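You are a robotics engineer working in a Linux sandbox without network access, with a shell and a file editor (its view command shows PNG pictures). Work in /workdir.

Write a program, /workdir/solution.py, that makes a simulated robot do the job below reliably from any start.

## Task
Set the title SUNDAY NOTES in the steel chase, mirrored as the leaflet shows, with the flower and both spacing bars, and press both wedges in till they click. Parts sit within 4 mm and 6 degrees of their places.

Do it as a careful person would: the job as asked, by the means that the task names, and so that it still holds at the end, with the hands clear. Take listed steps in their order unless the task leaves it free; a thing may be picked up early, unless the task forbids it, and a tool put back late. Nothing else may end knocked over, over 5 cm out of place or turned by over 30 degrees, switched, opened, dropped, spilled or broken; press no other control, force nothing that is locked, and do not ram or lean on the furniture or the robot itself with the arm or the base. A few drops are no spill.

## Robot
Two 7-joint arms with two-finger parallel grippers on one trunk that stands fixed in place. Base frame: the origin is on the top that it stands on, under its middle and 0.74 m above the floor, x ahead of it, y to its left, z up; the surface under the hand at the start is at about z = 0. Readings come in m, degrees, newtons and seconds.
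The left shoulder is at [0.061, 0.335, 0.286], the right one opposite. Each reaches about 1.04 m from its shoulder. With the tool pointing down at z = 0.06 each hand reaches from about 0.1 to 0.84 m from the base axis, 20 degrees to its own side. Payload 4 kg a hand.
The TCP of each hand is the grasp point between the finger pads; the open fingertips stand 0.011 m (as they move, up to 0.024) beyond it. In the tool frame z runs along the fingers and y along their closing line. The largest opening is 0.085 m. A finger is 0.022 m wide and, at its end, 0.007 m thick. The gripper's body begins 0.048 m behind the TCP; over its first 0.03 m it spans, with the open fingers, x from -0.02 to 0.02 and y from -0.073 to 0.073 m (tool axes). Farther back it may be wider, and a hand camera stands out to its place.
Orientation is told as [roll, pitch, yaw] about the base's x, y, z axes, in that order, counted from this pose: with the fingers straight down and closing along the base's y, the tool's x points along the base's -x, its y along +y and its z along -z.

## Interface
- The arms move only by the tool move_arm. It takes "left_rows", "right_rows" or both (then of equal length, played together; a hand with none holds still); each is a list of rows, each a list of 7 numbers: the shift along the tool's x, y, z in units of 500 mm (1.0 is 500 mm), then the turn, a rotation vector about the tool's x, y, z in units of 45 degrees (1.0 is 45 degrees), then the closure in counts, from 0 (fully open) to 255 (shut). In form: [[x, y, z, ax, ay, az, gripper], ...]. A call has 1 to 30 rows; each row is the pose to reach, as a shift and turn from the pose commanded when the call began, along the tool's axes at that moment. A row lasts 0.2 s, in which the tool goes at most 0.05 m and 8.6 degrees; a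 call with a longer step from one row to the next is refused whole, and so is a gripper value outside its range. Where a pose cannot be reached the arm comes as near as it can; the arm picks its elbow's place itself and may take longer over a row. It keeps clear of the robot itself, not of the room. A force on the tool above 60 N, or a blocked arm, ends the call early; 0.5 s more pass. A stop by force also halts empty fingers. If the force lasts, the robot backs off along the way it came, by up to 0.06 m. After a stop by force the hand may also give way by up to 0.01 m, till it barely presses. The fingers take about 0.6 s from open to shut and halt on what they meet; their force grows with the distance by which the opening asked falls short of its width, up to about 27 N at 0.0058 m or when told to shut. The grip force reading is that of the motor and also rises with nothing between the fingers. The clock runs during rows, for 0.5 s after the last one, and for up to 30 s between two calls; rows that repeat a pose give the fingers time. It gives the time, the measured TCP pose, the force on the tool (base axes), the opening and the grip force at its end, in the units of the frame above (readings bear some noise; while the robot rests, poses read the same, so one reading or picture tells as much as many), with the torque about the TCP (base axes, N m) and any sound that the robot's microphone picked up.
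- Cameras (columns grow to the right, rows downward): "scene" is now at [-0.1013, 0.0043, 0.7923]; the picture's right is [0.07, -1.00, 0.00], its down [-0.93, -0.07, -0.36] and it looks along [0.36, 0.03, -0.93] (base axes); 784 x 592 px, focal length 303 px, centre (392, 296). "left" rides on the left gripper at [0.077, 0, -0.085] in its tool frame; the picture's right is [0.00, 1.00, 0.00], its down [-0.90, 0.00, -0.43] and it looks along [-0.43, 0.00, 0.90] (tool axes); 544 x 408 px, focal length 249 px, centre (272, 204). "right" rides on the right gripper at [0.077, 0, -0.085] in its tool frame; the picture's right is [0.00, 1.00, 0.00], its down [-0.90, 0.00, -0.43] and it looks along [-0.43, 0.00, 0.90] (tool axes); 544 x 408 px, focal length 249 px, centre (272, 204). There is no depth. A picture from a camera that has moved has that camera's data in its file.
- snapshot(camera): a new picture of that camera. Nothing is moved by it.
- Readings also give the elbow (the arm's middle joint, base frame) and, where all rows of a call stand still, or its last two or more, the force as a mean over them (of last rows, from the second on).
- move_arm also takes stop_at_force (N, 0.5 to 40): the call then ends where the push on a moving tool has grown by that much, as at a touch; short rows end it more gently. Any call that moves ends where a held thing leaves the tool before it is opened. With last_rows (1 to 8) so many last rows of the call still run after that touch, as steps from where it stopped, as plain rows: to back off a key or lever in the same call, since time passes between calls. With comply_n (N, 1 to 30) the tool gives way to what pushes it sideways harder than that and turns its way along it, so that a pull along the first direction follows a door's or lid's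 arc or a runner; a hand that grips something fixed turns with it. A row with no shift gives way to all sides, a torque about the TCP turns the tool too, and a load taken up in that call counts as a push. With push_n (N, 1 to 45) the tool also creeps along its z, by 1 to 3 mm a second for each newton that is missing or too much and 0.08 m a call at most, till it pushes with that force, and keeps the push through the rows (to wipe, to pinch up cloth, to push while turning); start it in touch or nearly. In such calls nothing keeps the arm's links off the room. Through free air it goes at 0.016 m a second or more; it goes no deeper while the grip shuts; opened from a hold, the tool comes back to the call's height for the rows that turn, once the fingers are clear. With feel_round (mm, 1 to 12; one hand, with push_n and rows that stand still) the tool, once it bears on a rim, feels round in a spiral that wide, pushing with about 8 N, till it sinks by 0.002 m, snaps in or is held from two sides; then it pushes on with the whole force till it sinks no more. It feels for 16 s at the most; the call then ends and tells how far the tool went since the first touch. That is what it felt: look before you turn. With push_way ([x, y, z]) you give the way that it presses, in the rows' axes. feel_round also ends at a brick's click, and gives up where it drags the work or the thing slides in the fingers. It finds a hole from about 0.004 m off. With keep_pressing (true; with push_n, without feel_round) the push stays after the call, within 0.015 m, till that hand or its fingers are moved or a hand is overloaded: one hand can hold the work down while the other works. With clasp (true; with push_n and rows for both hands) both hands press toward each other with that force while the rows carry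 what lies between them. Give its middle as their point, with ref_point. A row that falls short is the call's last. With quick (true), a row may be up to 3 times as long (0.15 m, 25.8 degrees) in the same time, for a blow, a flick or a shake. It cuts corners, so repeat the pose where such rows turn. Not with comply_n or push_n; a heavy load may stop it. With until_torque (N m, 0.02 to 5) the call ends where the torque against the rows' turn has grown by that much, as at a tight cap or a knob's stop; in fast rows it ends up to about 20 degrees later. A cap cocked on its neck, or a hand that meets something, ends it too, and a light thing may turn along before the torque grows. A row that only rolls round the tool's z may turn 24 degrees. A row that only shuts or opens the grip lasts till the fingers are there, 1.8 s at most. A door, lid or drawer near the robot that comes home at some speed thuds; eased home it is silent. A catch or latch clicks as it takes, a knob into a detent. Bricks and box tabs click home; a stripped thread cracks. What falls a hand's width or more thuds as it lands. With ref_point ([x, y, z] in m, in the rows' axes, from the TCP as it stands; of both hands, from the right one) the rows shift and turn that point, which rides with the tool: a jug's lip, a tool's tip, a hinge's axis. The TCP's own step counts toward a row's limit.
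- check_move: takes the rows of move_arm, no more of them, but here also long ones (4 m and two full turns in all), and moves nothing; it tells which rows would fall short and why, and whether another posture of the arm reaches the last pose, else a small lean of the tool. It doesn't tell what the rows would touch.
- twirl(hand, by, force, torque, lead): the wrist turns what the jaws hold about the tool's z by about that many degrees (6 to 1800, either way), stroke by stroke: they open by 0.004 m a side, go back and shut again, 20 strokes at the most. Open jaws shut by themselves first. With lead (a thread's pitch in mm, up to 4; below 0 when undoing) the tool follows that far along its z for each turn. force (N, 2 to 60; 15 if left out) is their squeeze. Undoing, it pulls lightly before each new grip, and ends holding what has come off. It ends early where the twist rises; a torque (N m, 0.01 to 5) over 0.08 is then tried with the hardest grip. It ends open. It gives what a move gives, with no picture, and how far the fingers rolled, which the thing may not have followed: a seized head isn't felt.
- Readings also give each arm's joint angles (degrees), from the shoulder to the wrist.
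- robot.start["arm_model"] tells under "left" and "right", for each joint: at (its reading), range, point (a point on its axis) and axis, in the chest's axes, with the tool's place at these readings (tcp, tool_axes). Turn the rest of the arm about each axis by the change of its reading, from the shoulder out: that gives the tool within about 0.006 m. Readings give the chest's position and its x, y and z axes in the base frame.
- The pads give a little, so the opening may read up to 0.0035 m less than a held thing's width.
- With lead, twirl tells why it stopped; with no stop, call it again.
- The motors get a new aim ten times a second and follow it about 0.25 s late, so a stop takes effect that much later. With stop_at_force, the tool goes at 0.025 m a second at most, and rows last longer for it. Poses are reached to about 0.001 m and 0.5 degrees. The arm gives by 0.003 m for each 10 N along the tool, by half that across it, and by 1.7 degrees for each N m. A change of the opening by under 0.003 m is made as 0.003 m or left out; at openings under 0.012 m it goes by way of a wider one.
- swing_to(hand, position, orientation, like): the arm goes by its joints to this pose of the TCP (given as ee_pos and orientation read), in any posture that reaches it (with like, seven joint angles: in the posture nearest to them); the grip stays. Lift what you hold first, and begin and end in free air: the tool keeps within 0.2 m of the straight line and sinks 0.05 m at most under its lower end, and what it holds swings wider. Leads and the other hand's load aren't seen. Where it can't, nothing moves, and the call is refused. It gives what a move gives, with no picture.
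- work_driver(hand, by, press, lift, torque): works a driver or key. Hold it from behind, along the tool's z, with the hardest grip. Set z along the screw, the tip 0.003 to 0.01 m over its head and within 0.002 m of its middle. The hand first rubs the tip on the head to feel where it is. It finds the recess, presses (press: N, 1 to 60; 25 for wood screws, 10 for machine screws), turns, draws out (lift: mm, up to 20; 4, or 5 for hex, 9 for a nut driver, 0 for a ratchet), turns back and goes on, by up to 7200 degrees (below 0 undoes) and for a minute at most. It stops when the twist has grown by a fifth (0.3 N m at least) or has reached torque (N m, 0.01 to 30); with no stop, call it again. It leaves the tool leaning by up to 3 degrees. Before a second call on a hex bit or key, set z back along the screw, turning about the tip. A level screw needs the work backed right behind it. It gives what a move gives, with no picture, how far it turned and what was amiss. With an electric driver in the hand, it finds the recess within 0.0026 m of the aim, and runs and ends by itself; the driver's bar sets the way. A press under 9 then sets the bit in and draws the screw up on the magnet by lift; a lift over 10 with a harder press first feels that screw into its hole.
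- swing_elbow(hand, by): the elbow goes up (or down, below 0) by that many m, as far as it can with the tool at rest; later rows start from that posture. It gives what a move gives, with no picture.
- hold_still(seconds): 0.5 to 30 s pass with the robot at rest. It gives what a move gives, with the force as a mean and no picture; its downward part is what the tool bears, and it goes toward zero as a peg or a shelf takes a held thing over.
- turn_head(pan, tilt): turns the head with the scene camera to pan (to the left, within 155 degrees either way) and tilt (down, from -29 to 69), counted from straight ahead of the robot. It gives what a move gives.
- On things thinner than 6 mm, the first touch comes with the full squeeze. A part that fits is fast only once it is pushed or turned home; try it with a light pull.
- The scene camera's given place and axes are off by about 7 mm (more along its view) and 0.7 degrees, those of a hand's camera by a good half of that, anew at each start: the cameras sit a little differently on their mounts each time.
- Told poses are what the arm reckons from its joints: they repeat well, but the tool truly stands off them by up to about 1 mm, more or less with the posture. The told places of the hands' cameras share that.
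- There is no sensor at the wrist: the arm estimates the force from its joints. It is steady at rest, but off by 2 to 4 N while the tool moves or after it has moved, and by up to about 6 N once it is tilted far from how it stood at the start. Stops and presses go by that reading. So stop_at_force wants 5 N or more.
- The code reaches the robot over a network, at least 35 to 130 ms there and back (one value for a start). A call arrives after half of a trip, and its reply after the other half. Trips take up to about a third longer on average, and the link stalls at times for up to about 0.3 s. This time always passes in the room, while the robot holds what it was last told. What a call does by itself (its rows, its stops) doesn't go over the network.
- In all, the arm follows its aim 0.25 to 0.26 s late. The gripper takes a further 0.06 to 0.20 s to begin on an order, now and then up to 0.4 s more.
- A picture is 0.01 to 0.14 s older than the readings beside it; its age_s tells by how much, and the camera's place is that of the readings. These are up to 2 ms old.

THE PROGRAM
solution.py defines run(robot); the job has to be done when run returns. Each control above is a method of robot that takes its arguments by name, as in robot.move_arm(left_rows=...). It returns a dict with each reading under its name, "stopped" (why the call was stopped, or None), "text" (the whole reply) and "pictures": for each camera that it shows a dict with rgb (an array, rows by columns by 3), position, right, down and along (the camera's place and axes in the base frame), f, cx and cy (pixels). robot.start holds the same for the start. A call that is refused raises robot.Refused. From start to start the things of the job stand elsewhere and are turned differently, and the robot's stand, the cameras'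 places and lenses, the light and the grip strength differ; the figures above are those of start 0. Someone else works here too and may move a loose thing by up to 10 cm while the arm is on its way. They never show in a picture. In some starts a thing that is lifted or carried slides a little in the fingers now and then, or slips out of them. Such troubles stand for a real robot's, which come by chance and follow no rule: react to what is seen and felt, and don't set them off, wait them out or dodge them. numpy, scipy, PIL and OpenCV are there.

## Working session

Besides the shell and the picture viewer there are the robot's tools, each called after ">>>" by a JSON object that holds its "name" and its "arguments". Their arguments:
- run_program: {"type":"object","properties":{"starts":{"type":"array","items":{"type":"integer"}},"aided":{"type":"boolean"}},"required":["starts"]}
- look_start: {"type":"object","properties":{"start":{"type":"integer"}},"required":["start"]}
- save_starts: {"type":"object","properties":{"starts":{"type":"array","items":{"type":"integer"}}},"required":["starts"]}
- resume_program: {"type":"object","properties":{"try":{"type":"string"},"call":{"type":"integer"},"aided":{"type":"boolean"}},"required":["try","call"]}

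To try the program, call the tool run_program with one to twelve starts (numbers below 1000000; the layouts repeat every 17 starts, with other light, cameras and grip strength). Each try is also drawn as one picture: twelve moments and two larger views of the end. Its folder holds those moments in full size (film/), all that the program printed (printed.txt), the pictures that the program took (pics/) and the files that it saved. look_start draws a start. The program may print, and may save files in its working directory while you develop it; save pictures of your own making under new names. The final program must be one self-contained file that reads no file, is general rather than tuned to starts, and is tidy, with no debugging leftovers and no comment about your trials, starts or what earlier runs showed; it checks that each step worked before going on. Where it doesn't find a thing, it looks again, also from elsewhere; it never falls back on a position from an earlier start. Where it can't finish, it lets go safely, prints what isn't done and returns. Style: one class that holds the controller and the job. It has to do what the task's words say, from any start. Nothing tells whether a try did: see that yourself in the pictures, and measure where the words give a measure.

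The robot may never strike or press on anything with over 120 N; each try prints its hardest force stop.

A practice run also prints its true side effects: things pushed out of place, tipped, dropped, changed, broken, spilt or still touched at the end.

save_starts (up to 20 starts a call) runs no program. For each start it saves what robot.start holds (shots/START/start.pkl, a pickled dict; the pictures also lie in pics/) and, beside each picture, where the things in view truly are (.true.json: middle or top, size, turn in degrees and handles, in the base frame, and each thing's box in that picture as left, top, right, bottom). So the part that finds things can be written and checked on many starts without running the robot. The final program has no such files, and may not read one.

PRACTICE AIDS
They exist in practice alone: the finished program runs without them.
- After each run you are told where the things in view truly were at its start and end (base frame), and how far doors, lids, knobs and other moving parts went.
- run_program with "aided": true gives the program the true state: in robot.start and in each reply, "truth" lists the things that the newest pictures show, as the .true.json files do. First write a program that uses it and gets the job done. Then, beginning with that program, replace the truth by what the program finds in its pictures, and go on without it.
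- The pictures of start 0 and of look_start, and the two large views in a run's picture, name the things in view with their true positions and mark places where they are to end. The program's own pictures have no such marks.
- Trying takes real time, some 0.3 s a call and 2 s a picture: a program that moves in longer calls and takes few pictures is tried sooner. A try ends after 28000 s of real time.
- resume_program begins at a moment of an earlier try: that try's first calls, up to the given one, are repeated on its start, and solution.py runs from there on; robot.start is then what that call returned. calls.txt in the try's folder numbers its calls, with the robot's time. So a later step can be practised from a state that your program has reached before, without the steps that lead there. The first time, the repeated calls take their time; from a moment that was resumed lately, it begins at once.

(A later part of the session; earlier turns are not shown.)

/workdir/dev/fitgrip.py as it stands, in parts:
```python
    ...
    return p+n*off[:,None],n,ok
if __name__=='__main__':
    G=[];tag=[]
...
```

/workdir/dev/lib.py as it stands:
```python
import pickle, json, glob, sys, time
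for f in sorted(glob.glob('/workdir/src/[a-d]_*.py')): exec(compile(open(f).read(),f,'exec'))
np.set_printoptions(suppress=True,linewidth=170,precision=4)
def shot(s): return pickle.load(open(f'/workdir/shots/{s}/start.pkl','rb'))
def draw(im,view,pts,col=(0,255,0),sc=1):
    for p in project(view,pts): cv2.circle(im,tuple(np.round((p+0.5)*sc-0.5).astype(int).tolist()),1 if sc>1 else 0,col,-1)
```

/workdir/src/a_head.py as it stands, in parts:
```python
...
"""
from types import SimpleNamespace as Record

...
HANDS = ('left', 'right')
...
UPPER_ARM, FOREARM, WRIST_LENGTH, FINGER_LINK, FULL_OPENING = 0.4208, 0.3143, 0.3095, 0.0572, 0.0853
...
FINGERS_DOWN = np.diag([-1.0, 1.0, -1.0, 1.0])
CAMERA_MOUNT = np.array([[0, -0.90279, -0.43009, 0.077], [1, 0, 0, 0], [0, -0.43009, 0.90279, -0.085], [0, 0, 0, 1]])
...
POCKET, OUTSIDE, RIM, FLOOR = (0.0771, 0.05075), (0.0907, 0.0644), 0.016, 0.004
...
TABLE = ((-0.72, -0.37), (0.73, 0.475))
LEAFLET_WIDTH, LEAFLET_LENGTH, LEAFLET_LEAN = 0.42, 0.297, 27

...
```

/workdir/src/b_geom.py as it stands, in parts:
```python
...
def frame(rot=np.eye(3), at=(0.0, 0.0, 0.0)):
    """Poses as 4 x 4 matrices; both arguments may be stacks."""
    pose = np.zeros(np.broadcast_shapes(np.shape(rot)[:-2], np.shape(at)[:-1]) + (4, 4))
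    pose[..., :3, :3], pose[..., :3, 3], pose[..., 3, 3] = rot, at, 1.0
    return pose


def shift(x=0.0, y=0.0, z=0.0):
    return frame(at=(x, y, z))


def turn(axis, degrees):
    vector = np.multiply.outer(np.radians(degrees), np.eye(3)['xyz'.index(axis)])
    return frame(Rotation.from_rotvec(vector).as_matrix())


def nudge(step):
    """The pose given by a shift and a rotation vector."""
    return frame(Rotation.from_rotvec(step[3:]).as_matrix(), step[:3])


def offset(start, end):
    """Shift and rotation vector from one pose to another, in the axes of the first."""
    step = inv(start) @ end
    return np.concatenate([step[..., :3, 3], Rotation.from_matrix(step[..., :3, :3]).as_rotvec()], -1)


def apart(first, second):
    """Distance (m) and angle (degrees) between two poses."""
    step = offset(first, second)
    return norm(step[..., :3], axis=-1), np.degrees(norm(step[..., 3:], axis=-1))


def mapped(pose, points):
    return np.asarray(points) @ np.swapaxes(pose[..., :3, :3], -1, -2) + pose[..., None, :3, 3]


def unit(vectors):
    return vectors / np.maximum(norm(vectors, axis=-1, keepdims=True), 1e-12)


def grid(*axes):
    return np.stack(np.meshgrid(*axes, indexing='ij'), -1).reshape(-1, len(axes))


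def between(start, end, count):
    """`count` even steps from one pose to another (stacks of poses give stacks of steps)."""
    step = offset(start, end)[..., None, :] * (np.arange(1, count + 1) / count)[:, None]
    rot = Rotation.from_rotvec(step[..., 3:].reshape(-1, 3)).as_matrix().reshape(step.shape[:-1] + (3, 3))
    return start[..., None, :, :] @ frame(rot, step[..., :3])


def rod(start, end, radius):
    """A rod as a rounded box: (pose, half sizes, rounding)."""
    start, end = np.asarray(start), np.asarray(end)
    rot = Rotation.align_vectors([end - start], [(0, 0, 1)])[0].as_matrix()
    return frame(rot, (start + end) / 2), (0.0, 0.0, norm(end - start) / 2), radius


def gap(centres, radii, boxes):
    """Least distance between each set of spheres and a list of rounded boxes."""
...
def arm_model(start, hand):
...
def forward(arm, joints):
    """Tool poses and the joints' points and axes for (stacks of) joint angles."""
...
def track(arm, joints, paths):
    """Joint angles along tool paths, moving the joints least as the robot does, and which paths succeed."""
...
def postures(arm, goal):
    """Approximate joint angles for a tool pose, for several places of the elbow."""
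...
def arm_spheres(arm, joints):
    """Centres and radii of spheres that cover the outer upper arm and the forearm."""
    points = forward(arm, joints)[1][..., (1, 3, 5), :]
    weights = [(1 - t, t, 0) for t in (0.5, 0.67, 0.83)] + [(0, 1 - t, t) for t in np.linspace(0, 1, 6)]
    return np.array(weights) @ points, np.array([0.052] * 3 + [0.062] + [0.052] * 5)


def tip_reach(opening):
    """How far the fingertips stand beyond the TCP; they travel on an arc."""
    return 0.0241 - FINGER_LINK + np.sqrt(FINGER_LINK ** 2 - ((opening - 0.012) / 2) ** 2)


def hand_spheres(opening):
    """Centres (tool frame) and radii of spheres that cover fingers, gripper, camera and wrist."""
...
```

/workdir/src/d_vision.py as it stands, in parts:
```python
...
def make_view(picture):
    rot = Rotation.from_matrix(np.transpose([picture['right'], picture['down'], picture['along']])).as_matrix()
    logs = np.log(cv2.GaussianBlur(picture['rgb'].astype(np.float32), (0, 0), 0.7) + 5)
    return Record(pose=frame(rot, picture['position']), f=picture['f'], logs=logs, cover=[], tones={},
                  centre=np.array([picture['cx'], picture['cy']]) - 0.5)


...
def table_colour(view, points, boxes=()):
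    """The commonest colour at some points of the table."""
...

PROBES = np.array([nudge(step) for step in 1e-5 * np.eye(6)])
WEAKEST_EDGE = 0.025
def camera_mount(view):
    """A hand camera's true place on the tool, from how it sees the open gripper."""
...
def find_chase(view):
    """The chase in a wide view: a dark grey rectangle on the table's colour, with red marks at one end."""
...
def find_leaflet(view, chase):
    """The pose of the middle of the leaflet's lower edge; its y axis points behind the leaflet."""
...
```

```bash
cd /workdir && python - <<'EOF'
import re
p='src/a_head.py'; s=open(p).read()
s=s.replace("LEAFLET_WIDTH, LEAFLET_LENGTH, LEAFLET_LEAN = 0.42, 0.297, 27","LEAFLET_WIDTH, LEAFLET_LENGTH, LEAFLET_LEAN = 0.422, 0.308, 27")
s+='''
# The parts; '*' is the flower.
ROWS = ('SUNDAY', 'NOTES*')
WIDTHS = {'S': 19, 'U': 23, 'N': 25, 'D': 22, 'A': 23, 'Y': 23, 'O': 23, 'T': 22, 'E': 20, '*': 26}
HALF_SIZES = {kind: 0.0005 * np.array(size) for kind, size in
              [*((kind, (width, 32, 23)) for kind, width in WIDTHS.items()),
               ('block', (22.5, 32, 23)), ('bar', (153, 18, 14)), ('wedge', (18, 30, 34))]}
RELIEF, CHAMFER = 0.0025, (0.003, 0.003, 0.008)

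BOARD = 0.005
CARRY_HEIGHT = 0.052
PARKED = np.array([0, 5, 0, 62, 0, 110, 0])
'''
open(p,'w').write(s)
EOF
cat > src/e_class.py <<'EOF'


class Typesetter:
    """The controller of both arms, and the job."""

    def __init__(self, robot):
        self.robot, self.state = robot, robot.start
        self.arms = {hand: arm_model(robot.start, hand) for hand in HANDS}
        self.aim = {hand: self.tool(hand) for hand in HANDS}
        self.opening = {hand: self.state[hand + '_grip_width'] for hand in HANDS}
        self.load = dict.fromkeys(HANDS)
        self.busy = set(HANDS)
        self.mounts, self.colours, self.camera_offsets = {}, {}, {hand: [] for hand in HANDS}
        self.chase, self.leaflet, self.parts = None, None, []

    # ------------------------------------------------------------ controls

    def call(self, name, **arguments):
        self.state = {**self.state, **getattr(self.robot, name)(**arguments)}
        return self.state['stopped']

    def tool(self, hand):
        rot = Rotation.from_euler('xyz', self.state[hand + '_orientation'], degrees=True).as_matrix()
        return frame(rot, self.state[hand + '_ee_pos']) @ FINGERS_DOWN

    def joints(self, hand):
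        return np.array(self.state[hand + '_joint angles'])

    def rows(self, hand, poses):
        steps = offset(self.aim[hand], np.array(poses)) / ([0.5] * 3 + [np.pi / 4] * 3)
        closure = int(round(255 * np.clip(1 - self.opening[hand] / FULL_OPENING, 0, 1)))
        return {hand + '_rows': [[*map(float, step), closure] for step in steps]}

    def move(self, hand, corners, step=0.04, **options):
        """Moves the tool straight from pose to pose. Returns why it did not get there, or None."""
        poses = [self.aim[hand]]
        for corner in corners:
            distance, angle = apart(poses[-1], corner)
            poses.extend(between(poses[-1], corner, int(np.ceil(max(distance / step, angle / 7.5, 1e-3)))))
        for first in range(1, len(poses), 20):
            batch = poses[first:first + 20]
            stopped = self.call('move_arm', **self.rows(hand, batch), **options)
            distance, angle = apart(batch[-1], self.tool(hand))
            if stopped or distance > 0.005 or angle > 3:
                self.aim[hand] = self.tool(hand)
                return stopped or 'the arm fell short'
            self.aim[hand] = between(batch[-1], self.tool(hand), 5)[0]
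        return None

    def go(self, hand, corners, **options):
        stopped = self.move(hand, corners, **options)
        if stopped:
            raise RuntimeError(stopped)

    def set_opening(self, hand, opening):
        if abs(opening - self.opening[hand]) > 0.001:
            self.opening[hand] = opening
            self.call('move_arm', **self.rows(hand, [self.aim[hand]] * 2))

    def swing(self, hand, stops):
        """Goes by the joints through some postures, in short pieces so that the way is known."""
        for stop in stops:
            start = self.joints(hand)
            pieces = int(np.abs(stop - start)[:6].max() // 50) + 1
            for joints in np.linspace(start, stop, pieces + 1)[1:]:
                pose = forward(self.arms[hand], joints)[0]
                angles = Rotation.from_matrix((pose @ FINGERS_DOWN)[:3, :3]).as_euler('xyz', degrees=True)
                stopped = self.call('swing_to', hand=hand, position=pose[:3, 3].tolist(),
                                    orientation=angles.tolist(), like=joints.tolist())
                self.aim[hand] = self.tool(hand)
                if stopped or np.abs(self.joints(hand) - joints).max() > 20:
                    raise RuntimeError(stopped or 'the arm took another posture')

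    # ------------------------------------------------------------ free space

    def arm_boxes(self, hand, margin=0.0):
        tool, points, _ = forward(self.arms[hand], self.joints(hand))
        return [rod(points[1], points[3], 0.055 + margin), rod(points[3], points[5], 0.05 + margin),
                rod(points[5], mapped(tool, [(0, 0, -0.16)])[0], 0.045 + margin),
                (tool @ shift(0.02, 0, -0.075), (0.075, 0.075, 0.095), margin)]

    def trunk_boxes(self):
        columns = [rod(arm.points[1] * (1, 1, 0), arm.points[1], 0.05) for arm in self.arms.values()]
        return [*columns, (shift(z=0.02), (0.02, 0.02, 0.005), 0.028), (shift(z=0.09), (0.07, 0.02, 0.01), 0.012),
                rod((0, 0, 0), (-0.07, 0, 0.75), 0.022), (shift(-0.09, 0, 0.8), (0.03, 0.03, 0.03), 0.05)]

    def room_boxes(self):
        """The walls behind and left of the table, and the leaflet with its stand."""
        boxes = [(self.chase @ shift(y=TABLE[1][1] + 0.5), (3, 0.5, 3), 0.02),
                 (self.chase @ shift(x=TABLE[0][0] - 0.55), (0.5, 3, 3), 0.02)]
        if self.leaflet is not None:
            sheet = self.leaflet @ turn('x', 90 - LEAFLET_LEAN) @ shift(0, LEAFLET_LENGTH / 2, -0.002)
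            boxes += [(sheet, (LEAFLET_WIDTH / 2, LEAFLET_LENGTH / 2, 0.002), 0.008),
                      (self.leaflet @ shift(0, 0.15, 0.11), (LEAFLET_WIDTH / 2, 0.04, 0.11), 0.008)]
        return boxes

    def tall_boxes(self, hand):
        return [*self.trunk_boxes(), *self.room_boxes(), *self.arm_boxes(other(hand), 0.02)]

    def part_boxes(self, skip=None):
        return [(part.pose, HALF_SIZES[part.kind], 0) for part in self.parts if part is not skip]

    def rim_boxes(self):
        middle, half = np.add(OUTSIDE, POCKET) / 2, np.subtract(OUTSIDE, POCKET) / 2
        boxes = [(shift(side * middle[0], 0, RIM / 2), (half[0], OUTSIDE[1], RIM / 2)) for side in (-1, 1)]
        boxes += [(shift(0, side * middle[1], RIM / 2), (OUTSIDE[0], half[1], RIM / 2)) for side in (-1, 1)]
        boxes += [(shift(side * (OUTSIDE[0] + 0.01), 0, 0.004), (0.01, 0.01, 0.004)) for side in (-1, 1)]
        return [(self.chase @ pose, half, 0) for pose, half in boxes]

    def outline(self, hand):
        """Spheres that cover the hand as it is, with what it holds."""
        load = self.load[hand]
        if load is None:
            return hand_spheres(max(self.opening[hand], 0.012))
        centres, radii = hand_spheres(load.width)
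        points = mapped(load.pose, grid(np.linspace(-1, 1, 7), (-1, 1), (-1, 1)) * HALF_SIZES[load.kind])
        return np.concatenate([centres, points]), np.concatenate([radii, np.zeros(len(points))])

    def hand_gap(self, hand, tools, spheres, skip=None):
        centres, radii = mapped(tools, spheres[0]), spheres[1]
        boxes = [*self.tall_boxes(hand), *self.rim_boxes(), *self.part_boxes(skip)]
        return np.minimum(gap(centres, radii, boxes), (centres[..., 2] - radii).min(-1) - BOARD)

    def arm_gap(self, hand, joints):
        return gap(*arm_spheres(self.arms[hand], joints), self.tall_boxes(hand))

    def free_postures(self, hand, pose):
        joints = postures(self.arms[hand], pose)
        return joints[self.arm_gap(hand, joints) > 0.005] if len(joints) else joints

    # ------------------------------------------------------------ ways through the air

    def raised(self, hand, pose, height=CARRY_HEIGHT):
        """The pose, lifted if need be till hand and load are above a height."""
        centres, radii = self.outline(hand)
        return shift(z=max(0, height - (mapped(pose, centres)[:, 2] - radii).min())) @ pose

    def sweeps(self, hand, goal):
        """Tool paths to a goal, as corners: turning either way, straight or curved, low or high."""
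        start, end = self.raised(hand, self.aim[hand]), self.raised(hand, goal)
        quaternion = Rotation.from_matrix(end[:3, :3] @ start[:3, :3].T).as_quat(canonical=True)
        short = np.degrees(2 * np.arctan2(quaternion[2], quaternion[3]))
        places = np.linspace(start[:3, 3], end[:3, 3], 5)
        spoke = (places[2] - self.arms[hand].points[1]) * (1, 1, 0)
        bulges = [np.zeros(3), 0.45 * unit(spoke + (0.05, 0, 0)) - spoke, (self.chase[:3, 3] - places[2]) * (1, 1, 0)]
        paths = []
        for yaw in (short, short - np.copysign(360, short)):
            turns = turn('z', np.linspace(0, yaw, 5)) @ np.array([start, *between(start, turn('z', -yaw) @ end, 4)])
            for rise in (0, 0.04, 0.15):
                for bulge in bulges:
                    curve = places + np.outer((0, 0.75, 1, 0.75, 0), bulge) + (0, 0, rise)
                    paths.append([self.aim[hand], *frame(turns[:, :3, :3], curve), goal])
        return np.array(paths)

    def possible(self, hand, corners):
        return not self.robot.check_move(**self.rows(hand, corners))[hand + ' hand would fall short']

    def sweep_to(self, hand, goal, onward):
        paths = self.sweeps(hand, goal)
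        paths = np.concatenate([paths, np.tile(np.reshape(onward, (-1, 4, 4)), (len(paths), 1, 1, 1))], 1)
        tools = between(paths[:, :-1], paths[:, 1:], 5).reshape(len(paths), -1, 4, 4)
        courses, fine = track(self.arms[hand], self.joints(hand), tools)
        clear = (index for index in np.flatnonzero(fine) if self.arm_gap(hand, courses[index, 5:]).min() > 0
                 and self.hand_gap(hand, tools[index, 5:25], self.outline(hand)).min() > 0.002
                 and self.hand_gap(hand, tools[index, 25:30], self.outline(hand)).min() > 0)
        for index in islice(clear, 3):
            if self.possible(hand, paths[index, 1:]):
                self.go(hand, paths[index, 1:7])
                return True
        return False

    def swing_to_any(self, hand, ends):
        """Lifts the hand and goes by the joints to the first of some postures that has a clear way."""
        arm = self.arms[hand]
        for height in (0.14, CARRY_HEIGHT):
            lift = self.raised(hand, self.aim[hand], height)
            course, fine = track(arm, self.joints(hand), between(self.aim[hand], lift, 4)[None])
            if fine[0] and self.hand_gap(hand, lift, self.outline(hand)) > 0:
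                break
        start = course[0, -1]
        for folded in (False, True):
            for end in ends:
                stops = [tucked(start), tucked(end), end] if folded else [end]
                joints = np.concatenate([np.linspace(a, b, 24)[1:] for a, b in zip([start, *stops], stops)])
                tools = forward(arm, joints)[0]
                if self.arm_gap(hand, joints).min() > 0 and self.hand_gap(hand, tools, self.outline(hand)).min() > 0.005:
                    if apart(self.aim[hand], lift)[0] > 0.002:
                        self.go(hand, [lift])
                    self.swing(hand, stops)
                    return True
        return False

    def swing_over(self, hand, goal, onward):
        arm = self.arms[hand]
        for height in (0.12, CARRY_HEIGHT):
            top = self.raised(hand, goal, height)
            seeds = self.free_postures(hand, top)
            if not len(seeds) or self.hand_gap(hand, between(goal, top, 4), self.outline(hand)).min() < 0:
                continue
            corners = np.array([top, top, goal, *onward])
            tools = between(corners[:-1], corners[1:], 4).reshape(-1, 4, 4)
            courses, fine = track(arm, seeds, np.tile(tools, (len(seeds), 1, 1, 1)))
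            ends = courses[fine & (self.arm_gap(hand, courses).min(1) > 0), 3]
            order = np.argsort(effort(self.joints(hand), ends) + strain(arm, ends))
            if self.swing_to_any(hand, ends[order[:6]]):
                if not self.possible(hand, corners[2:]):
                    return False
                self.go(hand, [goal])
                return True
        return False

    def travel(self, hand, goal, onward=()):
        """Brings the tool to a pose, in a posture from which it can go on through some more. Tells if it could."""
        self.park(other(hand))
        self.busy.add(hand)
        return self.sweep_to(hand, goal, onward) or self.swing_over(hand, goal, onward)

    def park(self, hand):
        """Folds an arm up high over its own shoulder."""
        if hand in self.busy:
            roll = np.clip(self.joints(hand)[6], -120, 120)
            ends = [PARKED + (inward, 0, 0, 0, 0, 0, roll) for inward in (-15, 0, 15, 30)]
            if not self.swing_to_any(hand, ends):
                raise RuntimeError(f'the {hand} arm has no clear way up')
            self.busy.discard(hand)
EOF
cat >> src/b_geom.py <<'EOF'


def other(hand):
    return HANDS[hand == 'left']


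def tucked(joints):
    """The parked posture with the same heading and roll of the hand."""
    return PARKED + (np.clip(joints[0] - joints[2] / 2, -120, 120), 0, 0, 0, 0, 0, joints[6])


def effort(first, second):
    """How long the way between postures is, with 1 for a quarter turn of the shoulder."""
    return norm((first - second) * (1, 1, 1, 1, 1, 1, 0.5), axis=-1) / 90


def strain(arm, joints):
    """How awkward postures are: near the joints' ends, or with the arm twisted."""
    room = np.minimum(joints - arm.limits[:, 0], arm.limits[:, 1] - joints).min(-1)
    return np.maximum(0, 1 - room / 20) + (joints[..., 2] / 90) ** 2 + (joints[..., 4] / 120) ** 2
EOF
sed -i 's/^from types import/from itertools import islice\nfrom types import/' src/a_head.py
cat > src/f_see.py <<'EOF'

    # ------------------------------------------------------------ looking

    def gripper_boxes(self, hand, tool):
        opening = self.load[hand].width if self.load[hand] else self.state[hand + '_grip_width']
        tip, pad = tip_reach(max(opening, 0.012)), opening / 2
        boxes = [((0, 0, -0.065), (0.02, 0.075, 0.018))]
        for side in (-1, 1):
            boxes += [((0, side * (pad + 0.007), tip - 0.019), (0.012, 0.0075, 0.02)),
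                      ((0, side * (pad / 2 + 0.034), (tip - 0.085) / 2), (0.02, 0.036 - pad / 3, (tip + 0.013) / 2))]
        return [(tool @ shift(*middle), half, 0) for middle, half in boxes]

    def view(self, camera, picture=None):
        """A new picture, with the camera's true place, what of the robot hides it, and colours against the table's."""
        if picture is None:
            self.call('snapshot', camera=camera)
            picture = self.state['pictures'][camera]
        view = make_view(picture)
        if camera == 'scene':
            view.cover = [*self.trunk_boxes()[:-1], *self.arm_boxes('left'), *self.arm_boxes('right')]
        else:
            view.tool = view.pose @ inv(CAMERA_MOUNT)
            self.camera_offsets[camera].append(offset(view.tool, self.tool(camera)))
            view.tool = view.tool @ nudge(np.mean(self.camera_offsets[camera], 0))
            if camera not in self.mounts:
                self.mounts[camera] = camera_mount(view)[0]
            view.pose = view.tool @ self.mounts[camera]
            view.cover = [*self.trunk_boxes(), *self.gripper_boxes(camera, view.tool)]
        if camera not in self.colours:
            if self.chase is None:
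                self.colours[camera] = table_colour(view, grid(np.arange(0, 0.55, 0.015), np.arange(-0.3, 0.3, 0.015), [0]))
            else:
                self.colours[camera] = table_colour(view, self.table_points(0.015), self.room_boxes())
        view.logs = view.logs - self.colours[camera]
        return view

    def table_points(self, spacing):
        return mapped(self.chase, grid(*[np.arange(low + spacing, high, spacing) for low, high in zip(*TABLE)], [0]))
EOF
cat > dev/build.py <<'EOF'
import sys, glob
# build.py [dev tail files...]: final build without arguments
s=''.join(open(f).read() for f in sorted(glob.glob('/workdir/src/[a-y]_*.py')))
if len(sys.argv)>1:
    for f in sys.argv[1:]: s+='\n\n'+open(f).read()
else: s+=open('/workdir/src/z_run.py').read()
compile(s,'solution.py','exec')
open('/workdir/solution.py','w').write(s); print(len(s.splitlines()),'lines')
EOF
cat > dev/collect.py <<'EOF'
import pickle, time
np.set_printoptions(suppress=True,linewidth=170,precision=4)
NAMES={'letter %s block'%k.lower():k for k in WIDTHS}; NAMES.update({'flower block':'*','spacing bar':'bar','locking wedge':'wedge'})
class Dev(Typesetter):
    def swing(self,hand,stops):
        t=self.state['time_s']; super().swing(hand,stops)
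        print('swing',hand,len(stops),'%.1fs'%(self.state['time_s']-t),np.round(self.joints(hand)-stops[-1],1))
def run(robot):
    d=Dev(robot); st=robot.start
    v=d.view('scene',st['pictures']['scene']); d.chase=find_chase(v); d.leaflet=find_leaflet(v,d.chase)[0]
    for h in HANDS: d.view(h,st['pictures'][h])
    for h in HANDS: d.park(h)
    v=d.view('scene'); d.leaflet=find_leaflet(v,d.chase)[0]
    tr=d.state['truth']; tr=tr['things'] if isinstance(tr,dict) else tr
    log=[]
    for t in tr:
        if t['name'] in NAMES:
            d.parts.append(Record(kind=NAMES[t['name']],pose=shift(*t['centre'])@turn('z',t['yaw'])@turn('y',90 if t['tilt']>60 else 0),truth=t))
    for part in sorted(d.parts,key=lambda p:p.pose[1,3]):
        hand='left' if part.pose[1,3]>0 else 'right'
        c=part.pose[:3,3]
        if part.kind=='bar': continue
        n=0
        for yaw,tilt,tgt in [(y,0,(0.06,0,0.016)) for y in (0,90,180,270)]+[(y,-30,(0,0,0.045)) for y in (0,90)]:
            R=shift(*c)@turn('z',part.truth['yaw']+yaw)@FINGERS_DOWN@turn('y',-tilt)
            ok=False
            for up in (0.012,0.03):
                goal=shift(z=up)@R@shift(*-np.array(tgt))
                if d.hand_gap(hand,goal,d.outline(hand))>0.004 and len(d.free_postures(hand,goal)): ok=True; break
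            if not ok: continue
            try:
                t0=time.process_time()
                if d.travel(hand,goal):
                    d.call('snapshot',camera=hand); pic=d.state['pictures'][hand]; v=d.view(hand,pic); n+=1
                    log.append(dict(hand=hand,pic=pic,pose=v.pose,tool=v.tool,aim=d.aim[hand],read=d.tool(hand),truth=part.truth,kind=part.kind,colour=d.colours[hand],tilt=tilt))
                else: print('no way',part.kind,yaw,tilt)
            except (RuntimeError,robot.Refused) as e: print('ERR',part.kind,yaw,tilt,str(e)[:200])
        print(part.kind,n,round(d.state['time_s']))
    for h in HANDS: print(h,np.mean(d.camera_offsets[h],0)*1e3,np.std(d.camera_offsets[h],0)*1e3)
    pickle.dump(log,open('log.pkl','wb'))
EOF
python dev/build.py dev/collect.py; python - <<'EOF'
import json
for s in range(17):
    T=json.load(open(f'/workdir/shots/{s}/pics/000_scene.true.json'))['things']
    print(s,len(T),[(t['name'].replace('letter ','').replace(' block',''),t['tilt']) for t in T if t['tilt'] not in (0,90) or (t['tilt']==90 and 'wedge' not in t['name'])])
EOF
```

```text
732 lines
0 16 [('s', 90)]
1 16 [('o', 7), ('e', 9)]
2 16 [('d', 15), ('t', 11)]
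3 16 [('u', 11), ('flower', 12)]
4 16 [('d', 9), ('flower', 9)]
5 16 []
6 16 [('d', 90)]
7 16 [('n', 11)]
8 16 [('d', 19), ('n', 11), ('s', 22)]
9 16 []
10 16 [('a', 14)]
11 16 []
12 16 []
13 16 []
14 16 []
15 16 [('o', 13), ('t', 21), ('flower', 11)]
16 16 []
```

>>> {"name": "run_program", "arguments": {"starts": [9], "aided": true}}

```text
start 9: the program crashed; ended at 0 s after 0 calls; force stops 0; side effects: none; picture: runs/008_start9/film.png
truly, at the start (base frame, m): letter s block middle [0.238, -0.361, 0.017], turned 5.0 degrees; letter u block middle [0.305, -0.041, 0.016], turned 49.0 degrees; letter n block middle [0.229, -0.189, 0.012], turned -111.0 degrees; letter d block middle [0.196, 0.051, 0.012], turned -126.0 degrees; letter a block middle [0.297, 0.156, 0.017], turned 99.0 degrees; letter y block middle [0.445, -0.19, 0.012], turned 90.0 degrees; spacing bar middle [0.239, 0.366, 0.007], turned -167.0 degrees; letter n block middle [0.476, 0.257, 0.012], turned -86.0 degrees; letter o block middle [0.496, -0.052, 0.012], turned 13.0 degrees; letter t block middle [0.408, -0.09, 0.012], turned -4.0 degrees; letter e block middle [0.44, -0.031, 0.012], turned -126.0 degrees; letter s block middle [0.176, -0.106, 0.012], turned -13.0 degrees; flower block middle [0.497, -0.231, 0.012], turned -59.0 degrees; spacing bar middle [0.539, -0.33, 0.007], turned 135.0 degrees; locking wedge middle [0.114, 0.0, 0.009], turned 26.0 degrees; locking wedge middle [0.452, 0.078, 0.009], turned 179.0 degrees
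truly, at the end (base frame, m): letter s block middle [0.238, -0.361, 0.017], turned 5.0 degrees; letter u block middle [0.305, -0.041, 0.016], turned 49.0 degrees; letter n block middle [0.229, -0.189, 0.012], turned -111.0 degrees; letter d block middle [0.196, 0.051, 0.012], turned -126.0 degrees; letter a block middle [0.297, 0.156, 0.017], turned 99.0 degrees; letter y block middle [0.445, -0.19, 0.012], turned 90.0 degrees; spacing bar middle [0.239, 0.366, 0.007], turned -167.0 degrees; letter n block middle [0.476, 0.257, 0.012], turned -86.0 degrees; letter o block middle [0.496, -0.052, 0.012], turned 13.0 degrees; letter t block middle [0.408, -0.09, 0.012], turned -4.0 degrees; letter e block middle [0.44, -0.031, 0.012], turned -126.0 degrees; letter s block middle [0.176, -0.106, 0.012], turned -13.0 degrees; flower block middle [0.497, -0.231, 0.012], turned -59.0 degrees; spacing bar middle [0.539, -0.33, 0.007], turned 135.0 degrees; locking wedge middle [0.114, 0.0, 0.009], turned 26.0 degrees; locking wedge middle [0.452, 0.078, 0.009], turned 179.0 degrees
Traceback (most recent call last):
  File "solution.py", line 702, in run
    v=d.view('scene',st['pictures']['scene']); d.chase=find_chase(v); d.leaflet=find_leaflet(v,d.chase)[0]
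  File "solution.py", line 683, in view
    self.colours[camera] = table_colour(view, grid(np.arange(0, 0.55, 0.015), np.arange(-0.3, 0.3, 0.015), [0]))
                           ~~~~~~~~~~~~^^^^^^^^^^^^^^^^^^^^^^^^^^^^^^^^^^^^^^^^^^^^^^^^^^^^^^^^^^^^^^^^^^^^^^^^^
  File "solution.py", line 293, in table_colour
    return np.median(logs[alike[:, alike.sum(0).argmax()]], 0)
                                   ~~~~~~~~~~~~~~~~~~~^^
ValueError: attempt to get argmax of an empty sequence
```

```bash
cd /workdir && cat > dev/t4.py <<'EOF'
exec(open('/workdir/dev/lib.py').read())
L=pickle.load(open('runs/007_start10/log.pkl','rb'))
def box(im,v,b,col):
    pose,half,r=b; h=np.add(half,r); C=grid((-1,1),(-1,1),(-1,1))*h
    for i in range(8):
        for j in range(i):
            if (C[i]!=C[j]).sum()==1:
                P=mapped(pose,np.linspace(C[i],C[j],80)); P=P[(P-v.pose[:3,3])@v.pose[:3,2]>0.03]
                draw(im,v,P,col)
B=[(shift(z=0.02), (0.02, 0.02, 0.005), 0.028), (shift(z=0.09), (0.07, 0.02, 0.01), 0.012),rod((0, 0, 0), (-0.07, 0, 0.75), 0.022)]
ims=[]
for pic in [l['pic'] for l in L]+[shot(4)['pictures']['scene'],shot(2)['pictures']['scene']]:
    v=make_view(pic); im=np.clip(pic['rgb'][:,:,::-1]*1.6,0,255).astype(np.uint8).copy()
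    for b in B: box(im,v,b,(0,255,0))
    ims.append(im[-408:,:544] if im.shape[0]==408 else im[-408:,120:664]); print(pic['position'])
cv2.imwrite('dev/m1.png',np.vstack([np.hstack(ims[:3]),np.hstack(ims[3:6])]))
EOF
python dev/t4.py
```

```text
[ 0.3997 -0.19    0.2429]
[ 0.3997 -0.1901  0.243 ]
[ 0.4486 -0.2564  0.2464]
[ 0.3237 -0.3368  0.1462]
[-0.0902 -0.0047  0.8017]
[-0.1028  0.0394  0.801 ]
```

View /workdir/dev/m1.png

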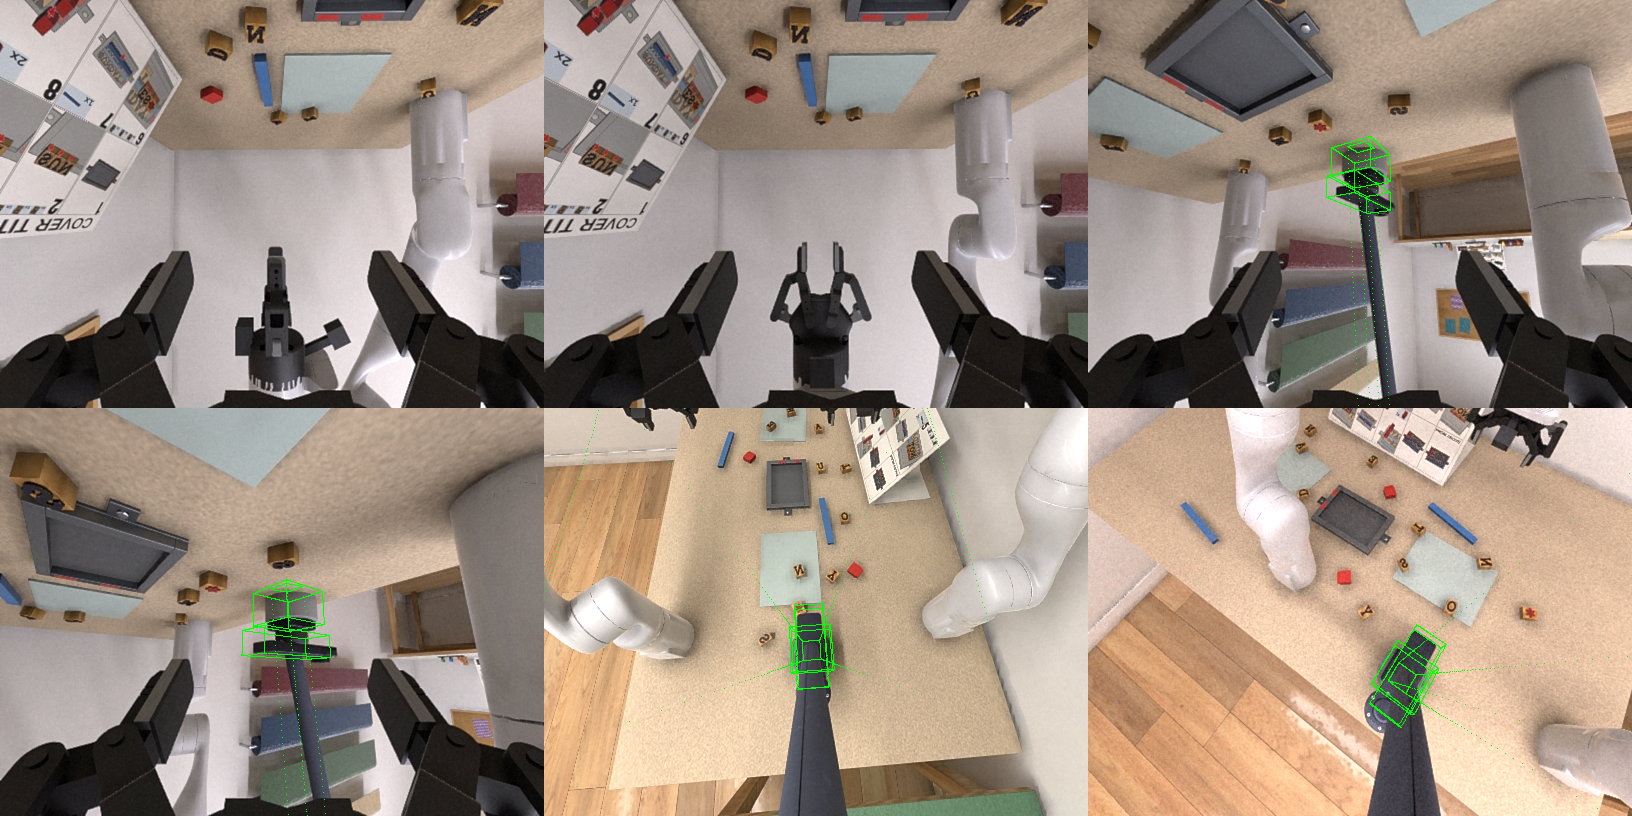

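```bash
cd /workdir && python - <<'EOF'
p='src/e_class.py'; s=open(p).read()
s=s.replace("rod((0, 0, 0), (-0.07, 0, 0.75), 0.022), (shift(-0.09, 0, 0.8), (0.03, 0.03, 0.03), 0.05)]","rod((0, 0, 0.05), (-0.15, 0, 0.75), 0.02), (shift(-0.13, 0, 0.8), (0.03, 0.03, 0.03), 0.05)]")
open(p,'w').write(s)
EOF
python dev/build.py dev/collect.py
```

```text
732 lines
```

>>> {"name": "run_program", "arguments": {"starts": [9], "aided": true}}

```text
start 9: the program crashed; ended at 9 s after 4 calls; force stops 0; side effects: none; picture: runs/009_start9/film.png
truly, at the start (base frame, m): letter s block middle [0.238, -0.361, 0.017], turned 5.0 degrees; letter u block middle [0.305, -0.041, 0.016], turned 49.0 degrees; letter n block middle [0.229, -0.189, 0.012], turned -111.0 degrees; letter d block middle [0.196, 0.051, 0.012], turned -126.0 degrees; letter a block middle [0.297, 0.156, 0.017], turned 99.0 degrees; letter y block middle [0.445, -0.19, 0.012], turned 90.0 degrees; spacing bar middle [0.239, 0.366, 0.007], turned -167.0 degrees; letter n block middle [0.476, 0.257, 0.012], turned -86.0 degrees; letter o block middle [0.496, -0.052, 0.012], turned 13.0 degrees; letter t block middle [0.408, -0.09, 0.012], turned -4.0 degrees; letter e block middle [0.44, -0.031, 0.012], turned -126.0 degrees; letter s block middle [0.176, -0.106, 0.012], turned -13.0 degrees; flower block middle [0.497, -0.231, 0.012], turned -59.0 degrees; spacing bar middle [0.539, -0.33, 0.007], turned 135.0 degrees; locking wedge middle [0.114, 0.0, 0.009], turned 26.0 degrees; locking wedge middle [0.452, 0.078, 0.009], turned 179.0 degrees
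truly, at the end (base frame, m): letter s block middle [0.238, -0.361, 0.017], turned 5.0 degrees; letter u block middle [0.305, -0.041, 0.016], turned 49.0 degrees; letter n block middle [0.229, -0.189, 0.012], turned -111.0 degrees; letter d block middle [0.196, 0.051, 0.012], turned -126.0 degrees; letter a block middle [0.297, 0.156, 0.017], turned 99.0 degrees; letter y block middle [0.445, -0.19, 0.012], turned 90.0 degrees; spacing bar middle [0.239, 0.366, 0.007], turned -167.0 degrees; letter n block middle [0.476, 0.257, 0.012], turned -86.0 degrees; letter o block middle [0.496, -0.052, 0.012], turned 13.0 degrees; letter t block middle [0.408, -0.09, 0.012], turned -4.0 degrees; letter e block middle [0.44, -0.031, 0.012], turned -126.0 degrees; letter s block middle [0.176, -0.106, 0.012], turned -13.0 degrees; flower block middle [0.497, -0.231, 0.012], turned -59.0 degrees; spacing bar middle [0.539, -0.33, 0.007], turned 135.0 degrees; locking wedge middle [0.114, 0.0, 0.009], turned 26.0 degrees; locking wedge middle [0.452, 0.078, 0.009], turned 179.0 degrees
swing left 1 3.7s [-3.3  0.2 -3.8 -0.3  0.4  0.1 -0.2]
swing right 1 5.1s [-1.1  0.1 -1.3 -0.1  0.1  0.  -0.3]
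Traceback (most recent call last):
  File "solution.py", line 725, in run
    if d.travel(hand,goal):
       ~~~~~~~~^^^^^^^^^^^
  File "solution.py", line 643, in travel
    return self.sweep_to(hand, goal, onward) or self.swing_over(hand, goal, onward)
           ~~~~~~~~~~~~~^^^^^^^^^^^^^^^^^^^^
  File "solution.py", line 588, in sweep_to
    tools = between(paths[:, :-1], paths[:, 1:], 5).reshape(len(paths), -1, 4, 4)
            ~~~~~~~^^^^^^^^^^^^^^^^^^^^^^^^^^^^^^^^
  File "solution.py", line 103, in between
    step = offset(start, end)[..., None, :] * (np.arange(1, count + 1) / count)[:, None]
           ~~~~~~^^^^^^^^^^^^
  File "solution.py", line 80, in offset
    return np.concatenate([step[..., :3, 3], Rotation.from_matrix(step[..., :3, :3]).as_rotvec()], -1)
                                             ~~~~~~~~~~~~~~~~~~~~^^^^^^^^^^^^^^^^^^^
  File "scipy/spatial/transform/_rotation.pyx", line 1128, in scipy.spatial.transform._rotation.Rotation.from_matrix
ValueError: Expected `matrix` to have shape (3, 3) or (N, 3, 3), got (18, 6, 3, 3)
```

```bash
cd /workdir && python - <<'EOF'
p='src/b_geom.py'; s=open(p).read()
s=s.replace('''def turn(axis, degrees):
    vector = np.multiply.outer(np.radians(degrees), np.eye(3)['xyz'.index(axis)])
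    return frame(Rotation.from_rotvec(vector).as_matrix())


def nudge(step):
    """The pose given by a shift and a rotation vector."""
    return frame(Rotation.from_rotvec(step[3:]).as_matrix(), step[:3])
''','''def nudge(step):
    """The pose given by a shift and a rotation vector."""
    rot = Rotation.from_rotvec(step[..., 3:].reshape(-1, 3)).as_matrix()
    return frame(rot.reshape(step.shape[:-1] + (3, 3)), step[..., :3])


def turn(axis, degrees):
    return nudge(np.multiply.outer(np.radians(degrees), np.eye(6)[3 + 'xyz'.index(axis)]))
''')
s=s.replace('''    return np.concatenate([step[..., :3, 3], Rotation.from_matrix(step[..., :3, :3]).as_rotvec()], -1)
''','''    vector = Rotation.from_matrix(step[..., :3, :3].reshape(-1, 3, 3)).as_rotvec()
    return np.concatenate([step[..., :3, 3], vector.reshape(step.shape[:-2] + (3,))], -1)
''')
s=s.replace('''    step = offset(start, end)[..., None, :] * (np.arange(1, count + 1) / count)[:, None]
    rot = Rotation.from_rotvec(step[..., 3:].reshape(-1, 3)).as_matrix().reshape(step.shape[:-1] + (3, 3))
    return start[..., None, :, :] @ frame(rot, step[..., :3])
''','''    shares = np.arange(1, count + 1)[:, None] / count
    return start[..., None, :, :] @ nudge(offset(start, end)[..., None, :] * shares)
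''')
open(p,'w').write(s)
p='src/d_vision.py'; s=open(p).read()
s=s.replace("PROBES = np.array([nudge(step) for step in 1e-5 * np.eye(6)])","PROBES = nudge(1e-5 * np.eye(6))")
open(p,'w').write(s)
EOF
cat > dev/mock.py <<'EOF'
# kinematic stand-in for the robot: python dev/mock.py start...  (runs solution.py)
import sys, pickle, json, runpy, time, numpy as np
G=runpy.run_path('/workdir/solution.py'); globals().update({k:v for k,v in G.items() if not k.startswith('__')})
class Mock:
    class Refused(Exception): pass
    def __init__(s,n):
        s.n=n; s.start=pickle.load(open(f'/workdir/shots/{n}/start.pkl','rb'))
        s.start['truth']=json.load(open(f'/workdir/shots/{n}/pics/000_scene.true.json'))['things']
        s.arm={h:arm_model(s.start,h) for h in HANDS}
        for a in s.arm.values(): a.limits=a.limits-np.outer(LIMIT_MARGIN,(1,-1))
        s.q={h:np.array(s.start[h+'_joint angles']) for h in HANDS}; s.w={h:0.0853 for h in HANDS}; s.t=0; s.calls=0
    def reply(s,**kw):
        s.calls+=1; r=dict(stopped=None,text='',time_s=s.t,truth=s.start['truth'],pictures={})
        for h in HANDS:
            T=forward(s.arm[h],s.q[h])[0]
            r[h+'_ee_pos']=T[:3,3].tolist(); r[h+'_orientation']=Rotation.from_matrix((T@FINGERS_DOWN)[:3,:3]).as_euler('xyz',degrees=True).tolist()
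            r[h+'_joint angles']=s.q[h].tolist(); r[h+'_grip_width']=s.w[h]; r[h+'_force']=[0,0,0]
        return {**r,**kw}
    def sim(s,h,rows):
        T=forward(s.arm[h],s.q[h])[0]; P=np.array([T,*(T@nudge(np.array(rows)[:,:6]*([.5]*3+[np.pi/4]*3)))])
        c,f=track(s.arm[h],s.q[h],between(P[:-1],P[1:],4).reshape(1,-1,4,4)); return c[0,-1],f[0]
    def move_arm(s,**kw):
        for h in HANDS:
            if h+'_rows' in kw:
                rows=kw[h+'_rows']; assert len(rows)<=30
                s.q[h],f=s.sim(h,rows); s.t+=0.2*len(rows)+0.6; s.w[h]=0.0853*(1-rows[-1][6]/255)
                if not f: print('MOCK: path fails',h,np.round(s.q[h]))
        return s.reply()
    def check_move(s,**kw):
        return {h+' hand would fall short':not s.sim(h,kw[h+'_rows'])[1] for h in HANDS if h+'_rows' in kw}
    def swing_to(s,hand,position,orientation,like):
        s.t+=np.abs(s.q[hand]-like).max()/20+0.8; s.q[hand]=np.array(like); return s.reply()
    def turn_head(s,**kw): return s.reply()
    def hold_still(s,**kw): return s.reply()
    def snapshot(s,camera):
        p=dict(s.start['pictures'][camera])
        if camera!='scene':
            C=forward(s.arm[camera],s.q[camera])[0]@CAMERA_MOUNT; p.update(position=C[:3,3],right=C[:3,0],down=C[:3,1],along=C[:3,2])
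        return s.reply(pictures={camera:p})
if __name__=='__main__':
    import os; os.makedirs('/tmp/mock',exist_ok=True); os.chdir('/tmp/mock')
    for n in sys.argv[1:]:
        m=Mock(int(n)); t=time.time(); G['run'](m); print('start',n,'sim %.0f s, %d calls, cpu %.0f s'%(m.t,m.calls,time.time()-t))
EOF
python dev/build.py dev/collect.py; python dev/mock.py 9
```

```text
732 lines
swing left 1 2.6s [0. 0. 0. 0. 0. 0. 0.]
swing right 1 5.6s [0. 0. 0. 0. 0. 0. 0.]
S 1 18
* 6 53
Y 5 85
N 2 92
swing right 1 14.9s [0. 0. 0. 0. 0. 0. 0.]
swing right 1 4.2s [0. 0. 0. 0. 0. 0. 0.]
S 4 123
swing right 1 14.8s [0. 0. 0. 0. 0. 0. 0.]
T 6 165
O 4 182
swing right 1 15.5s [0. 0. 0. 0. 0. 0. 0.]
U 6 217
E 6 247
swing right 1 10.1s [0. 0. 0. 0. 0. 0. 0.]
wedge 3 268
D 0 268
swing right 1 4.2s [0. 0. 0. 0. 0. 0. 0.]
wedge 5 301
A 2 307
N 6 336
left [ 0.0554  0.0717  0.0546 -0.006   0.0258 -0.0283] [0.2007 0.2586 0.1959 0.0218 0.0931 0.102 ]
right [-0.0029 -0.0137 -0.0002  0.0306  0.0226 -0.0029] [0.0173 0.0901 0.0036 0.2008 0.1474 0.0193]
start 9 sim 336 s, 151 calls, cpu 5 s
```

>>> {"name": "run_program", "arguments": {"starts": [9,12], "aided": true}}

```text
start 9: the program crashed; ended at 14 s after 8 calls; force stops 0; side effects: none; picture: runs/010_start9/film.png
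truly, at the start (base frame, m): letter s block middle [0.238, -0.361, 0.017], turned 5.0 degrees; letter u block middle [0.305, -0.041, 0.016], turned 49.0 degrees; letter n block middle [0.229, -0.189, 0.012], turned -111.0 degrees; letter d block middle [0.196, 0.051, 0.012], turned -126.0 degrees; letter a block middle [0.297, 0.156, 0.017], turned 99.0 degrees; letter y block middle [0.445, -0.19, 0.012], turned 90.0 degrees; spacing bar middle [0.239, 0.366, 0.007], turned -167.0 degrees; letter n block middle [0.476, 0.257, 0.012], turned -86.0 degrees; letter o block middle [0.496, -0.052, 0.012], turned 13.0 degrees; letter t block middle [0.408, -0.09, 0.012], turned -4.0 degrees; letter e block middle [0.44, -0.031, 0.012], turned -126.0 degrees; letter s block middle [0.176, -0.106, 0.012], turned -13.0 degrees; flower block middle [0.497, -0.231, 0.012], turned -59.0 degrees; spacing bar middle [0.539, -0.33, 0.007], turned 135.0 degrees; locking wedge middle [0.114, 0.0, 0.009], turned 26.0 degrees; locking wedge middle [0.452, 0.078, 0.009], turned 179.0 degrees
truly, at the end (base frame, m): letter s block middle [0.238, -0.361, 0.017], turned 5.0 degrees; letter u block middle [0.305, -0.041, 0.016], turned 49.0 degrees; letter n block middle [0.229, -0.189, 0.012], turned -111.0 degrees; letter d block middle [0.196, 0.051, 0.012], turned -126.0 degrees; letter a block middle [0.297, 0.156, 0.017], turned 99.0 degrees; letter y block middle [0.445, -0.19, 0.012], turned 90.0 degrees; spacing bar middle [0.239, 0.366, 0.007], turned -167.0 degrees; letter n block middle [0.476, 0.257, 0.012], turned -86.0 degrees; letter o block middle [0.496, -0.052, 0.012], turned 13.0 degrees; letter t block middle [0.408, -0.09, 0.012], turned -4.0 degrees; letter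 e block middle [0.44, -0.031, 0.012], turned -126.0 degrees; letter s block middle [0.176, -0.106, 0.012], turned -13.0 degrees; flower block middle [0.497, -0.231, 0.012], turned -59.0 degrees; spacing bar middle [0.539, -0.33, 0.007], turned 135.0 degrees; locking wedge middle [0.114, 0.0, 0.009], turned 26.0 degrees; locking wedge middle [0.452, 0.078, 0.009], turned 179.0 degrees
swing left 1 3.8s [-2.8  0.  -3.3  0.1  0.4 -0.2 -0.5]
swing right 1 5.1s [-1.7  0.  -1.9  0.   0.2  0.  -0.1]
swing right 1 4.8s [ 0.2  0.4 -0.3 -0.1  0.3  0.3 -0.5]
Traceback (most recent call last):
  File "solution.py", line 725, in run
    if d.travel(hand,goal):
       ~~~~~~~~^^^^^^^^^^^
  File "solution.py", line 643, in travel
    return self.sweep_to(hand, goal, onward) or self.swing_over(hand, goal, onward)
                                                ~~~~~~~~~~~~~~~^^^^^^^^^^^^^^^^^^^^
  File "solution.py", line 633, in swing_over
    if not self.possible(hand, corners[2:]):
           ~~~~~~~~~~~~~^^^^^^^^^^^^^^^^^^^
  File "solution.py", line 583, in possible
    return not self.robot.check_move(**self.rows(hand, corners))[hand + ' hand would fall short']
               ~~~~~~~~~~~~~~~~~~~~~~~~~~~~~~~~~~~~~~~~~~~~~~~~~^^^^^^^^^^^^^^^^^^^^^^^^^^^^^^^^^
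KeyError: 'right hand would fall short'

start 12: the program crashed; ended at 14 s after 6 calls; force stops 0; side effects: none; picture: runs/010_start12/film.png
truly, at the start (base frame, m): letter s block middle [0.582, -0.215, 0.012], turned 176.0 degrees; letter u block middle [0.405, 0.13, 0.012], turned 110.0 degrees; letter n block middle [0.182, -0.341, 0.012], turned -177.0 degrees; letter d block middle [0.188, 0.056, 0.012], turned 139.0 degrees; letter a block middle [0.453, 0.297, 0.012], turned 167.0 degrees; letter y block middle [0.133, -0.221, 0.012], turned 165.0 degrees; spacing bar middle [0.317, 0.495, 0.007], turned -59.0 degrees; letter n block middle [0.273, 0.255, 0.017], turned 66.0 degrees; letter o block middle [0.302, -0.402, 0.012], turned -174.0 degrees; letter t block middle [0.194, -0.039, 0.012], turned -37.0 degrees; letter e block middle [0.316, 0.105, 0.016], turned 131.0 degrees; letter s block middle [0.46, 0.196, 0.012], turned -153.0 degrees; flower block middle [0.381, -0.178, 0.017], turned 136.0 degrees; spacing bar middle [0.423, -0.024, 0.007], turned 123.0 degrees; locking wedge middle [0.485, 0.086, 0.009], turned -171.0 degrees; locking wedge middle [0.349, 0.195, 0.009], turned -176.0 degrees
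truly, at the end (base frame, m): letter s block middle [0.582, -0.215, 0.012], turned 176.0 degrees; letter u block middle [0.405, 0.13, 0.012], turned 110.0 degrees; letter n block middle [0.182, -0.341, 0.012], turned -177.0 degrees; letter d block middle [0.188, 0.056, 0.012], turned 139.0 degrees; letter a block middle [0.453, 0.297, 0.012], turned 167.0 degrees; letter y block middle [0.133, -0.221, 0.012], turned 165.0 degrees; spacing bar middle [0.317, 0.495, 0.007], turned -59.0 degrees; letter n block middle [0.273, 0.255, 0.017], turned 66.0 degrees; letter o block middle [0.302, -0.402, 0.012], turned -174.0 degrees; letter t block middle [0.194, -0.039, 0.012], turned -37.0 degrees; letter e block middle [0.316, 0.105, 0.016], turned 131.0 degrees; letter s block middle [0.46, 0.196, 0.012], turned -153.0 degrees; flower block middle [0.381, -0.178, 0.017], turned 136.0 degrees; spacing bar middle [0.423, -0.024, 0.007], turned 123.0 degrees; locking wedge middle [0.485, 0.086, 0.009], turned -171.0 degrees; locking wedge middle [0.349, 0.195, 0.009], turned -176.0 degrees
swing left 1 10.1s [ 2.9 -0.3  3.3  0.3 -0.2 -0.2  0.5]
swing right 1 2.6s [-3.8  0.  -4.7  0.   0.6 -0.2 -0.6]
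Traceback (most recent call last):
  File "solution.py", line 725, in run
    if d.travel(hand,goal):
       ~~~~~~~~^^^^^^^^^^^
  File "solution.py", line 643, in travel
    return self.sweep_to(hand, goal, onward) or self.swing_over(hand, goal, onward)
           ~~~~~~~~~~~~~^^^^^^^^^^^^^^^^^^^^
  File "solution.py", line 594, in sweep_to
    if self.possible(hand, paths[index, 1:]):
       ~~~~~~~~~~~~~^^^^^^^^^^^^^^^^^^^^^^^^
  File "solution.py", line 583, in possible
    return not self.robot.check_move(**self.rows(hand, corners))[hand + ' hand would fall short']
               ~~~~~~~~~~~~~~~~~~~~~~~~~~~~~~~~~~~~~~~~~~~~~~~~~^^^^^^^^^^^^^^^^^^^^^^^^^^^^^^^^^
KeyError: 'right hand would fall short'
```

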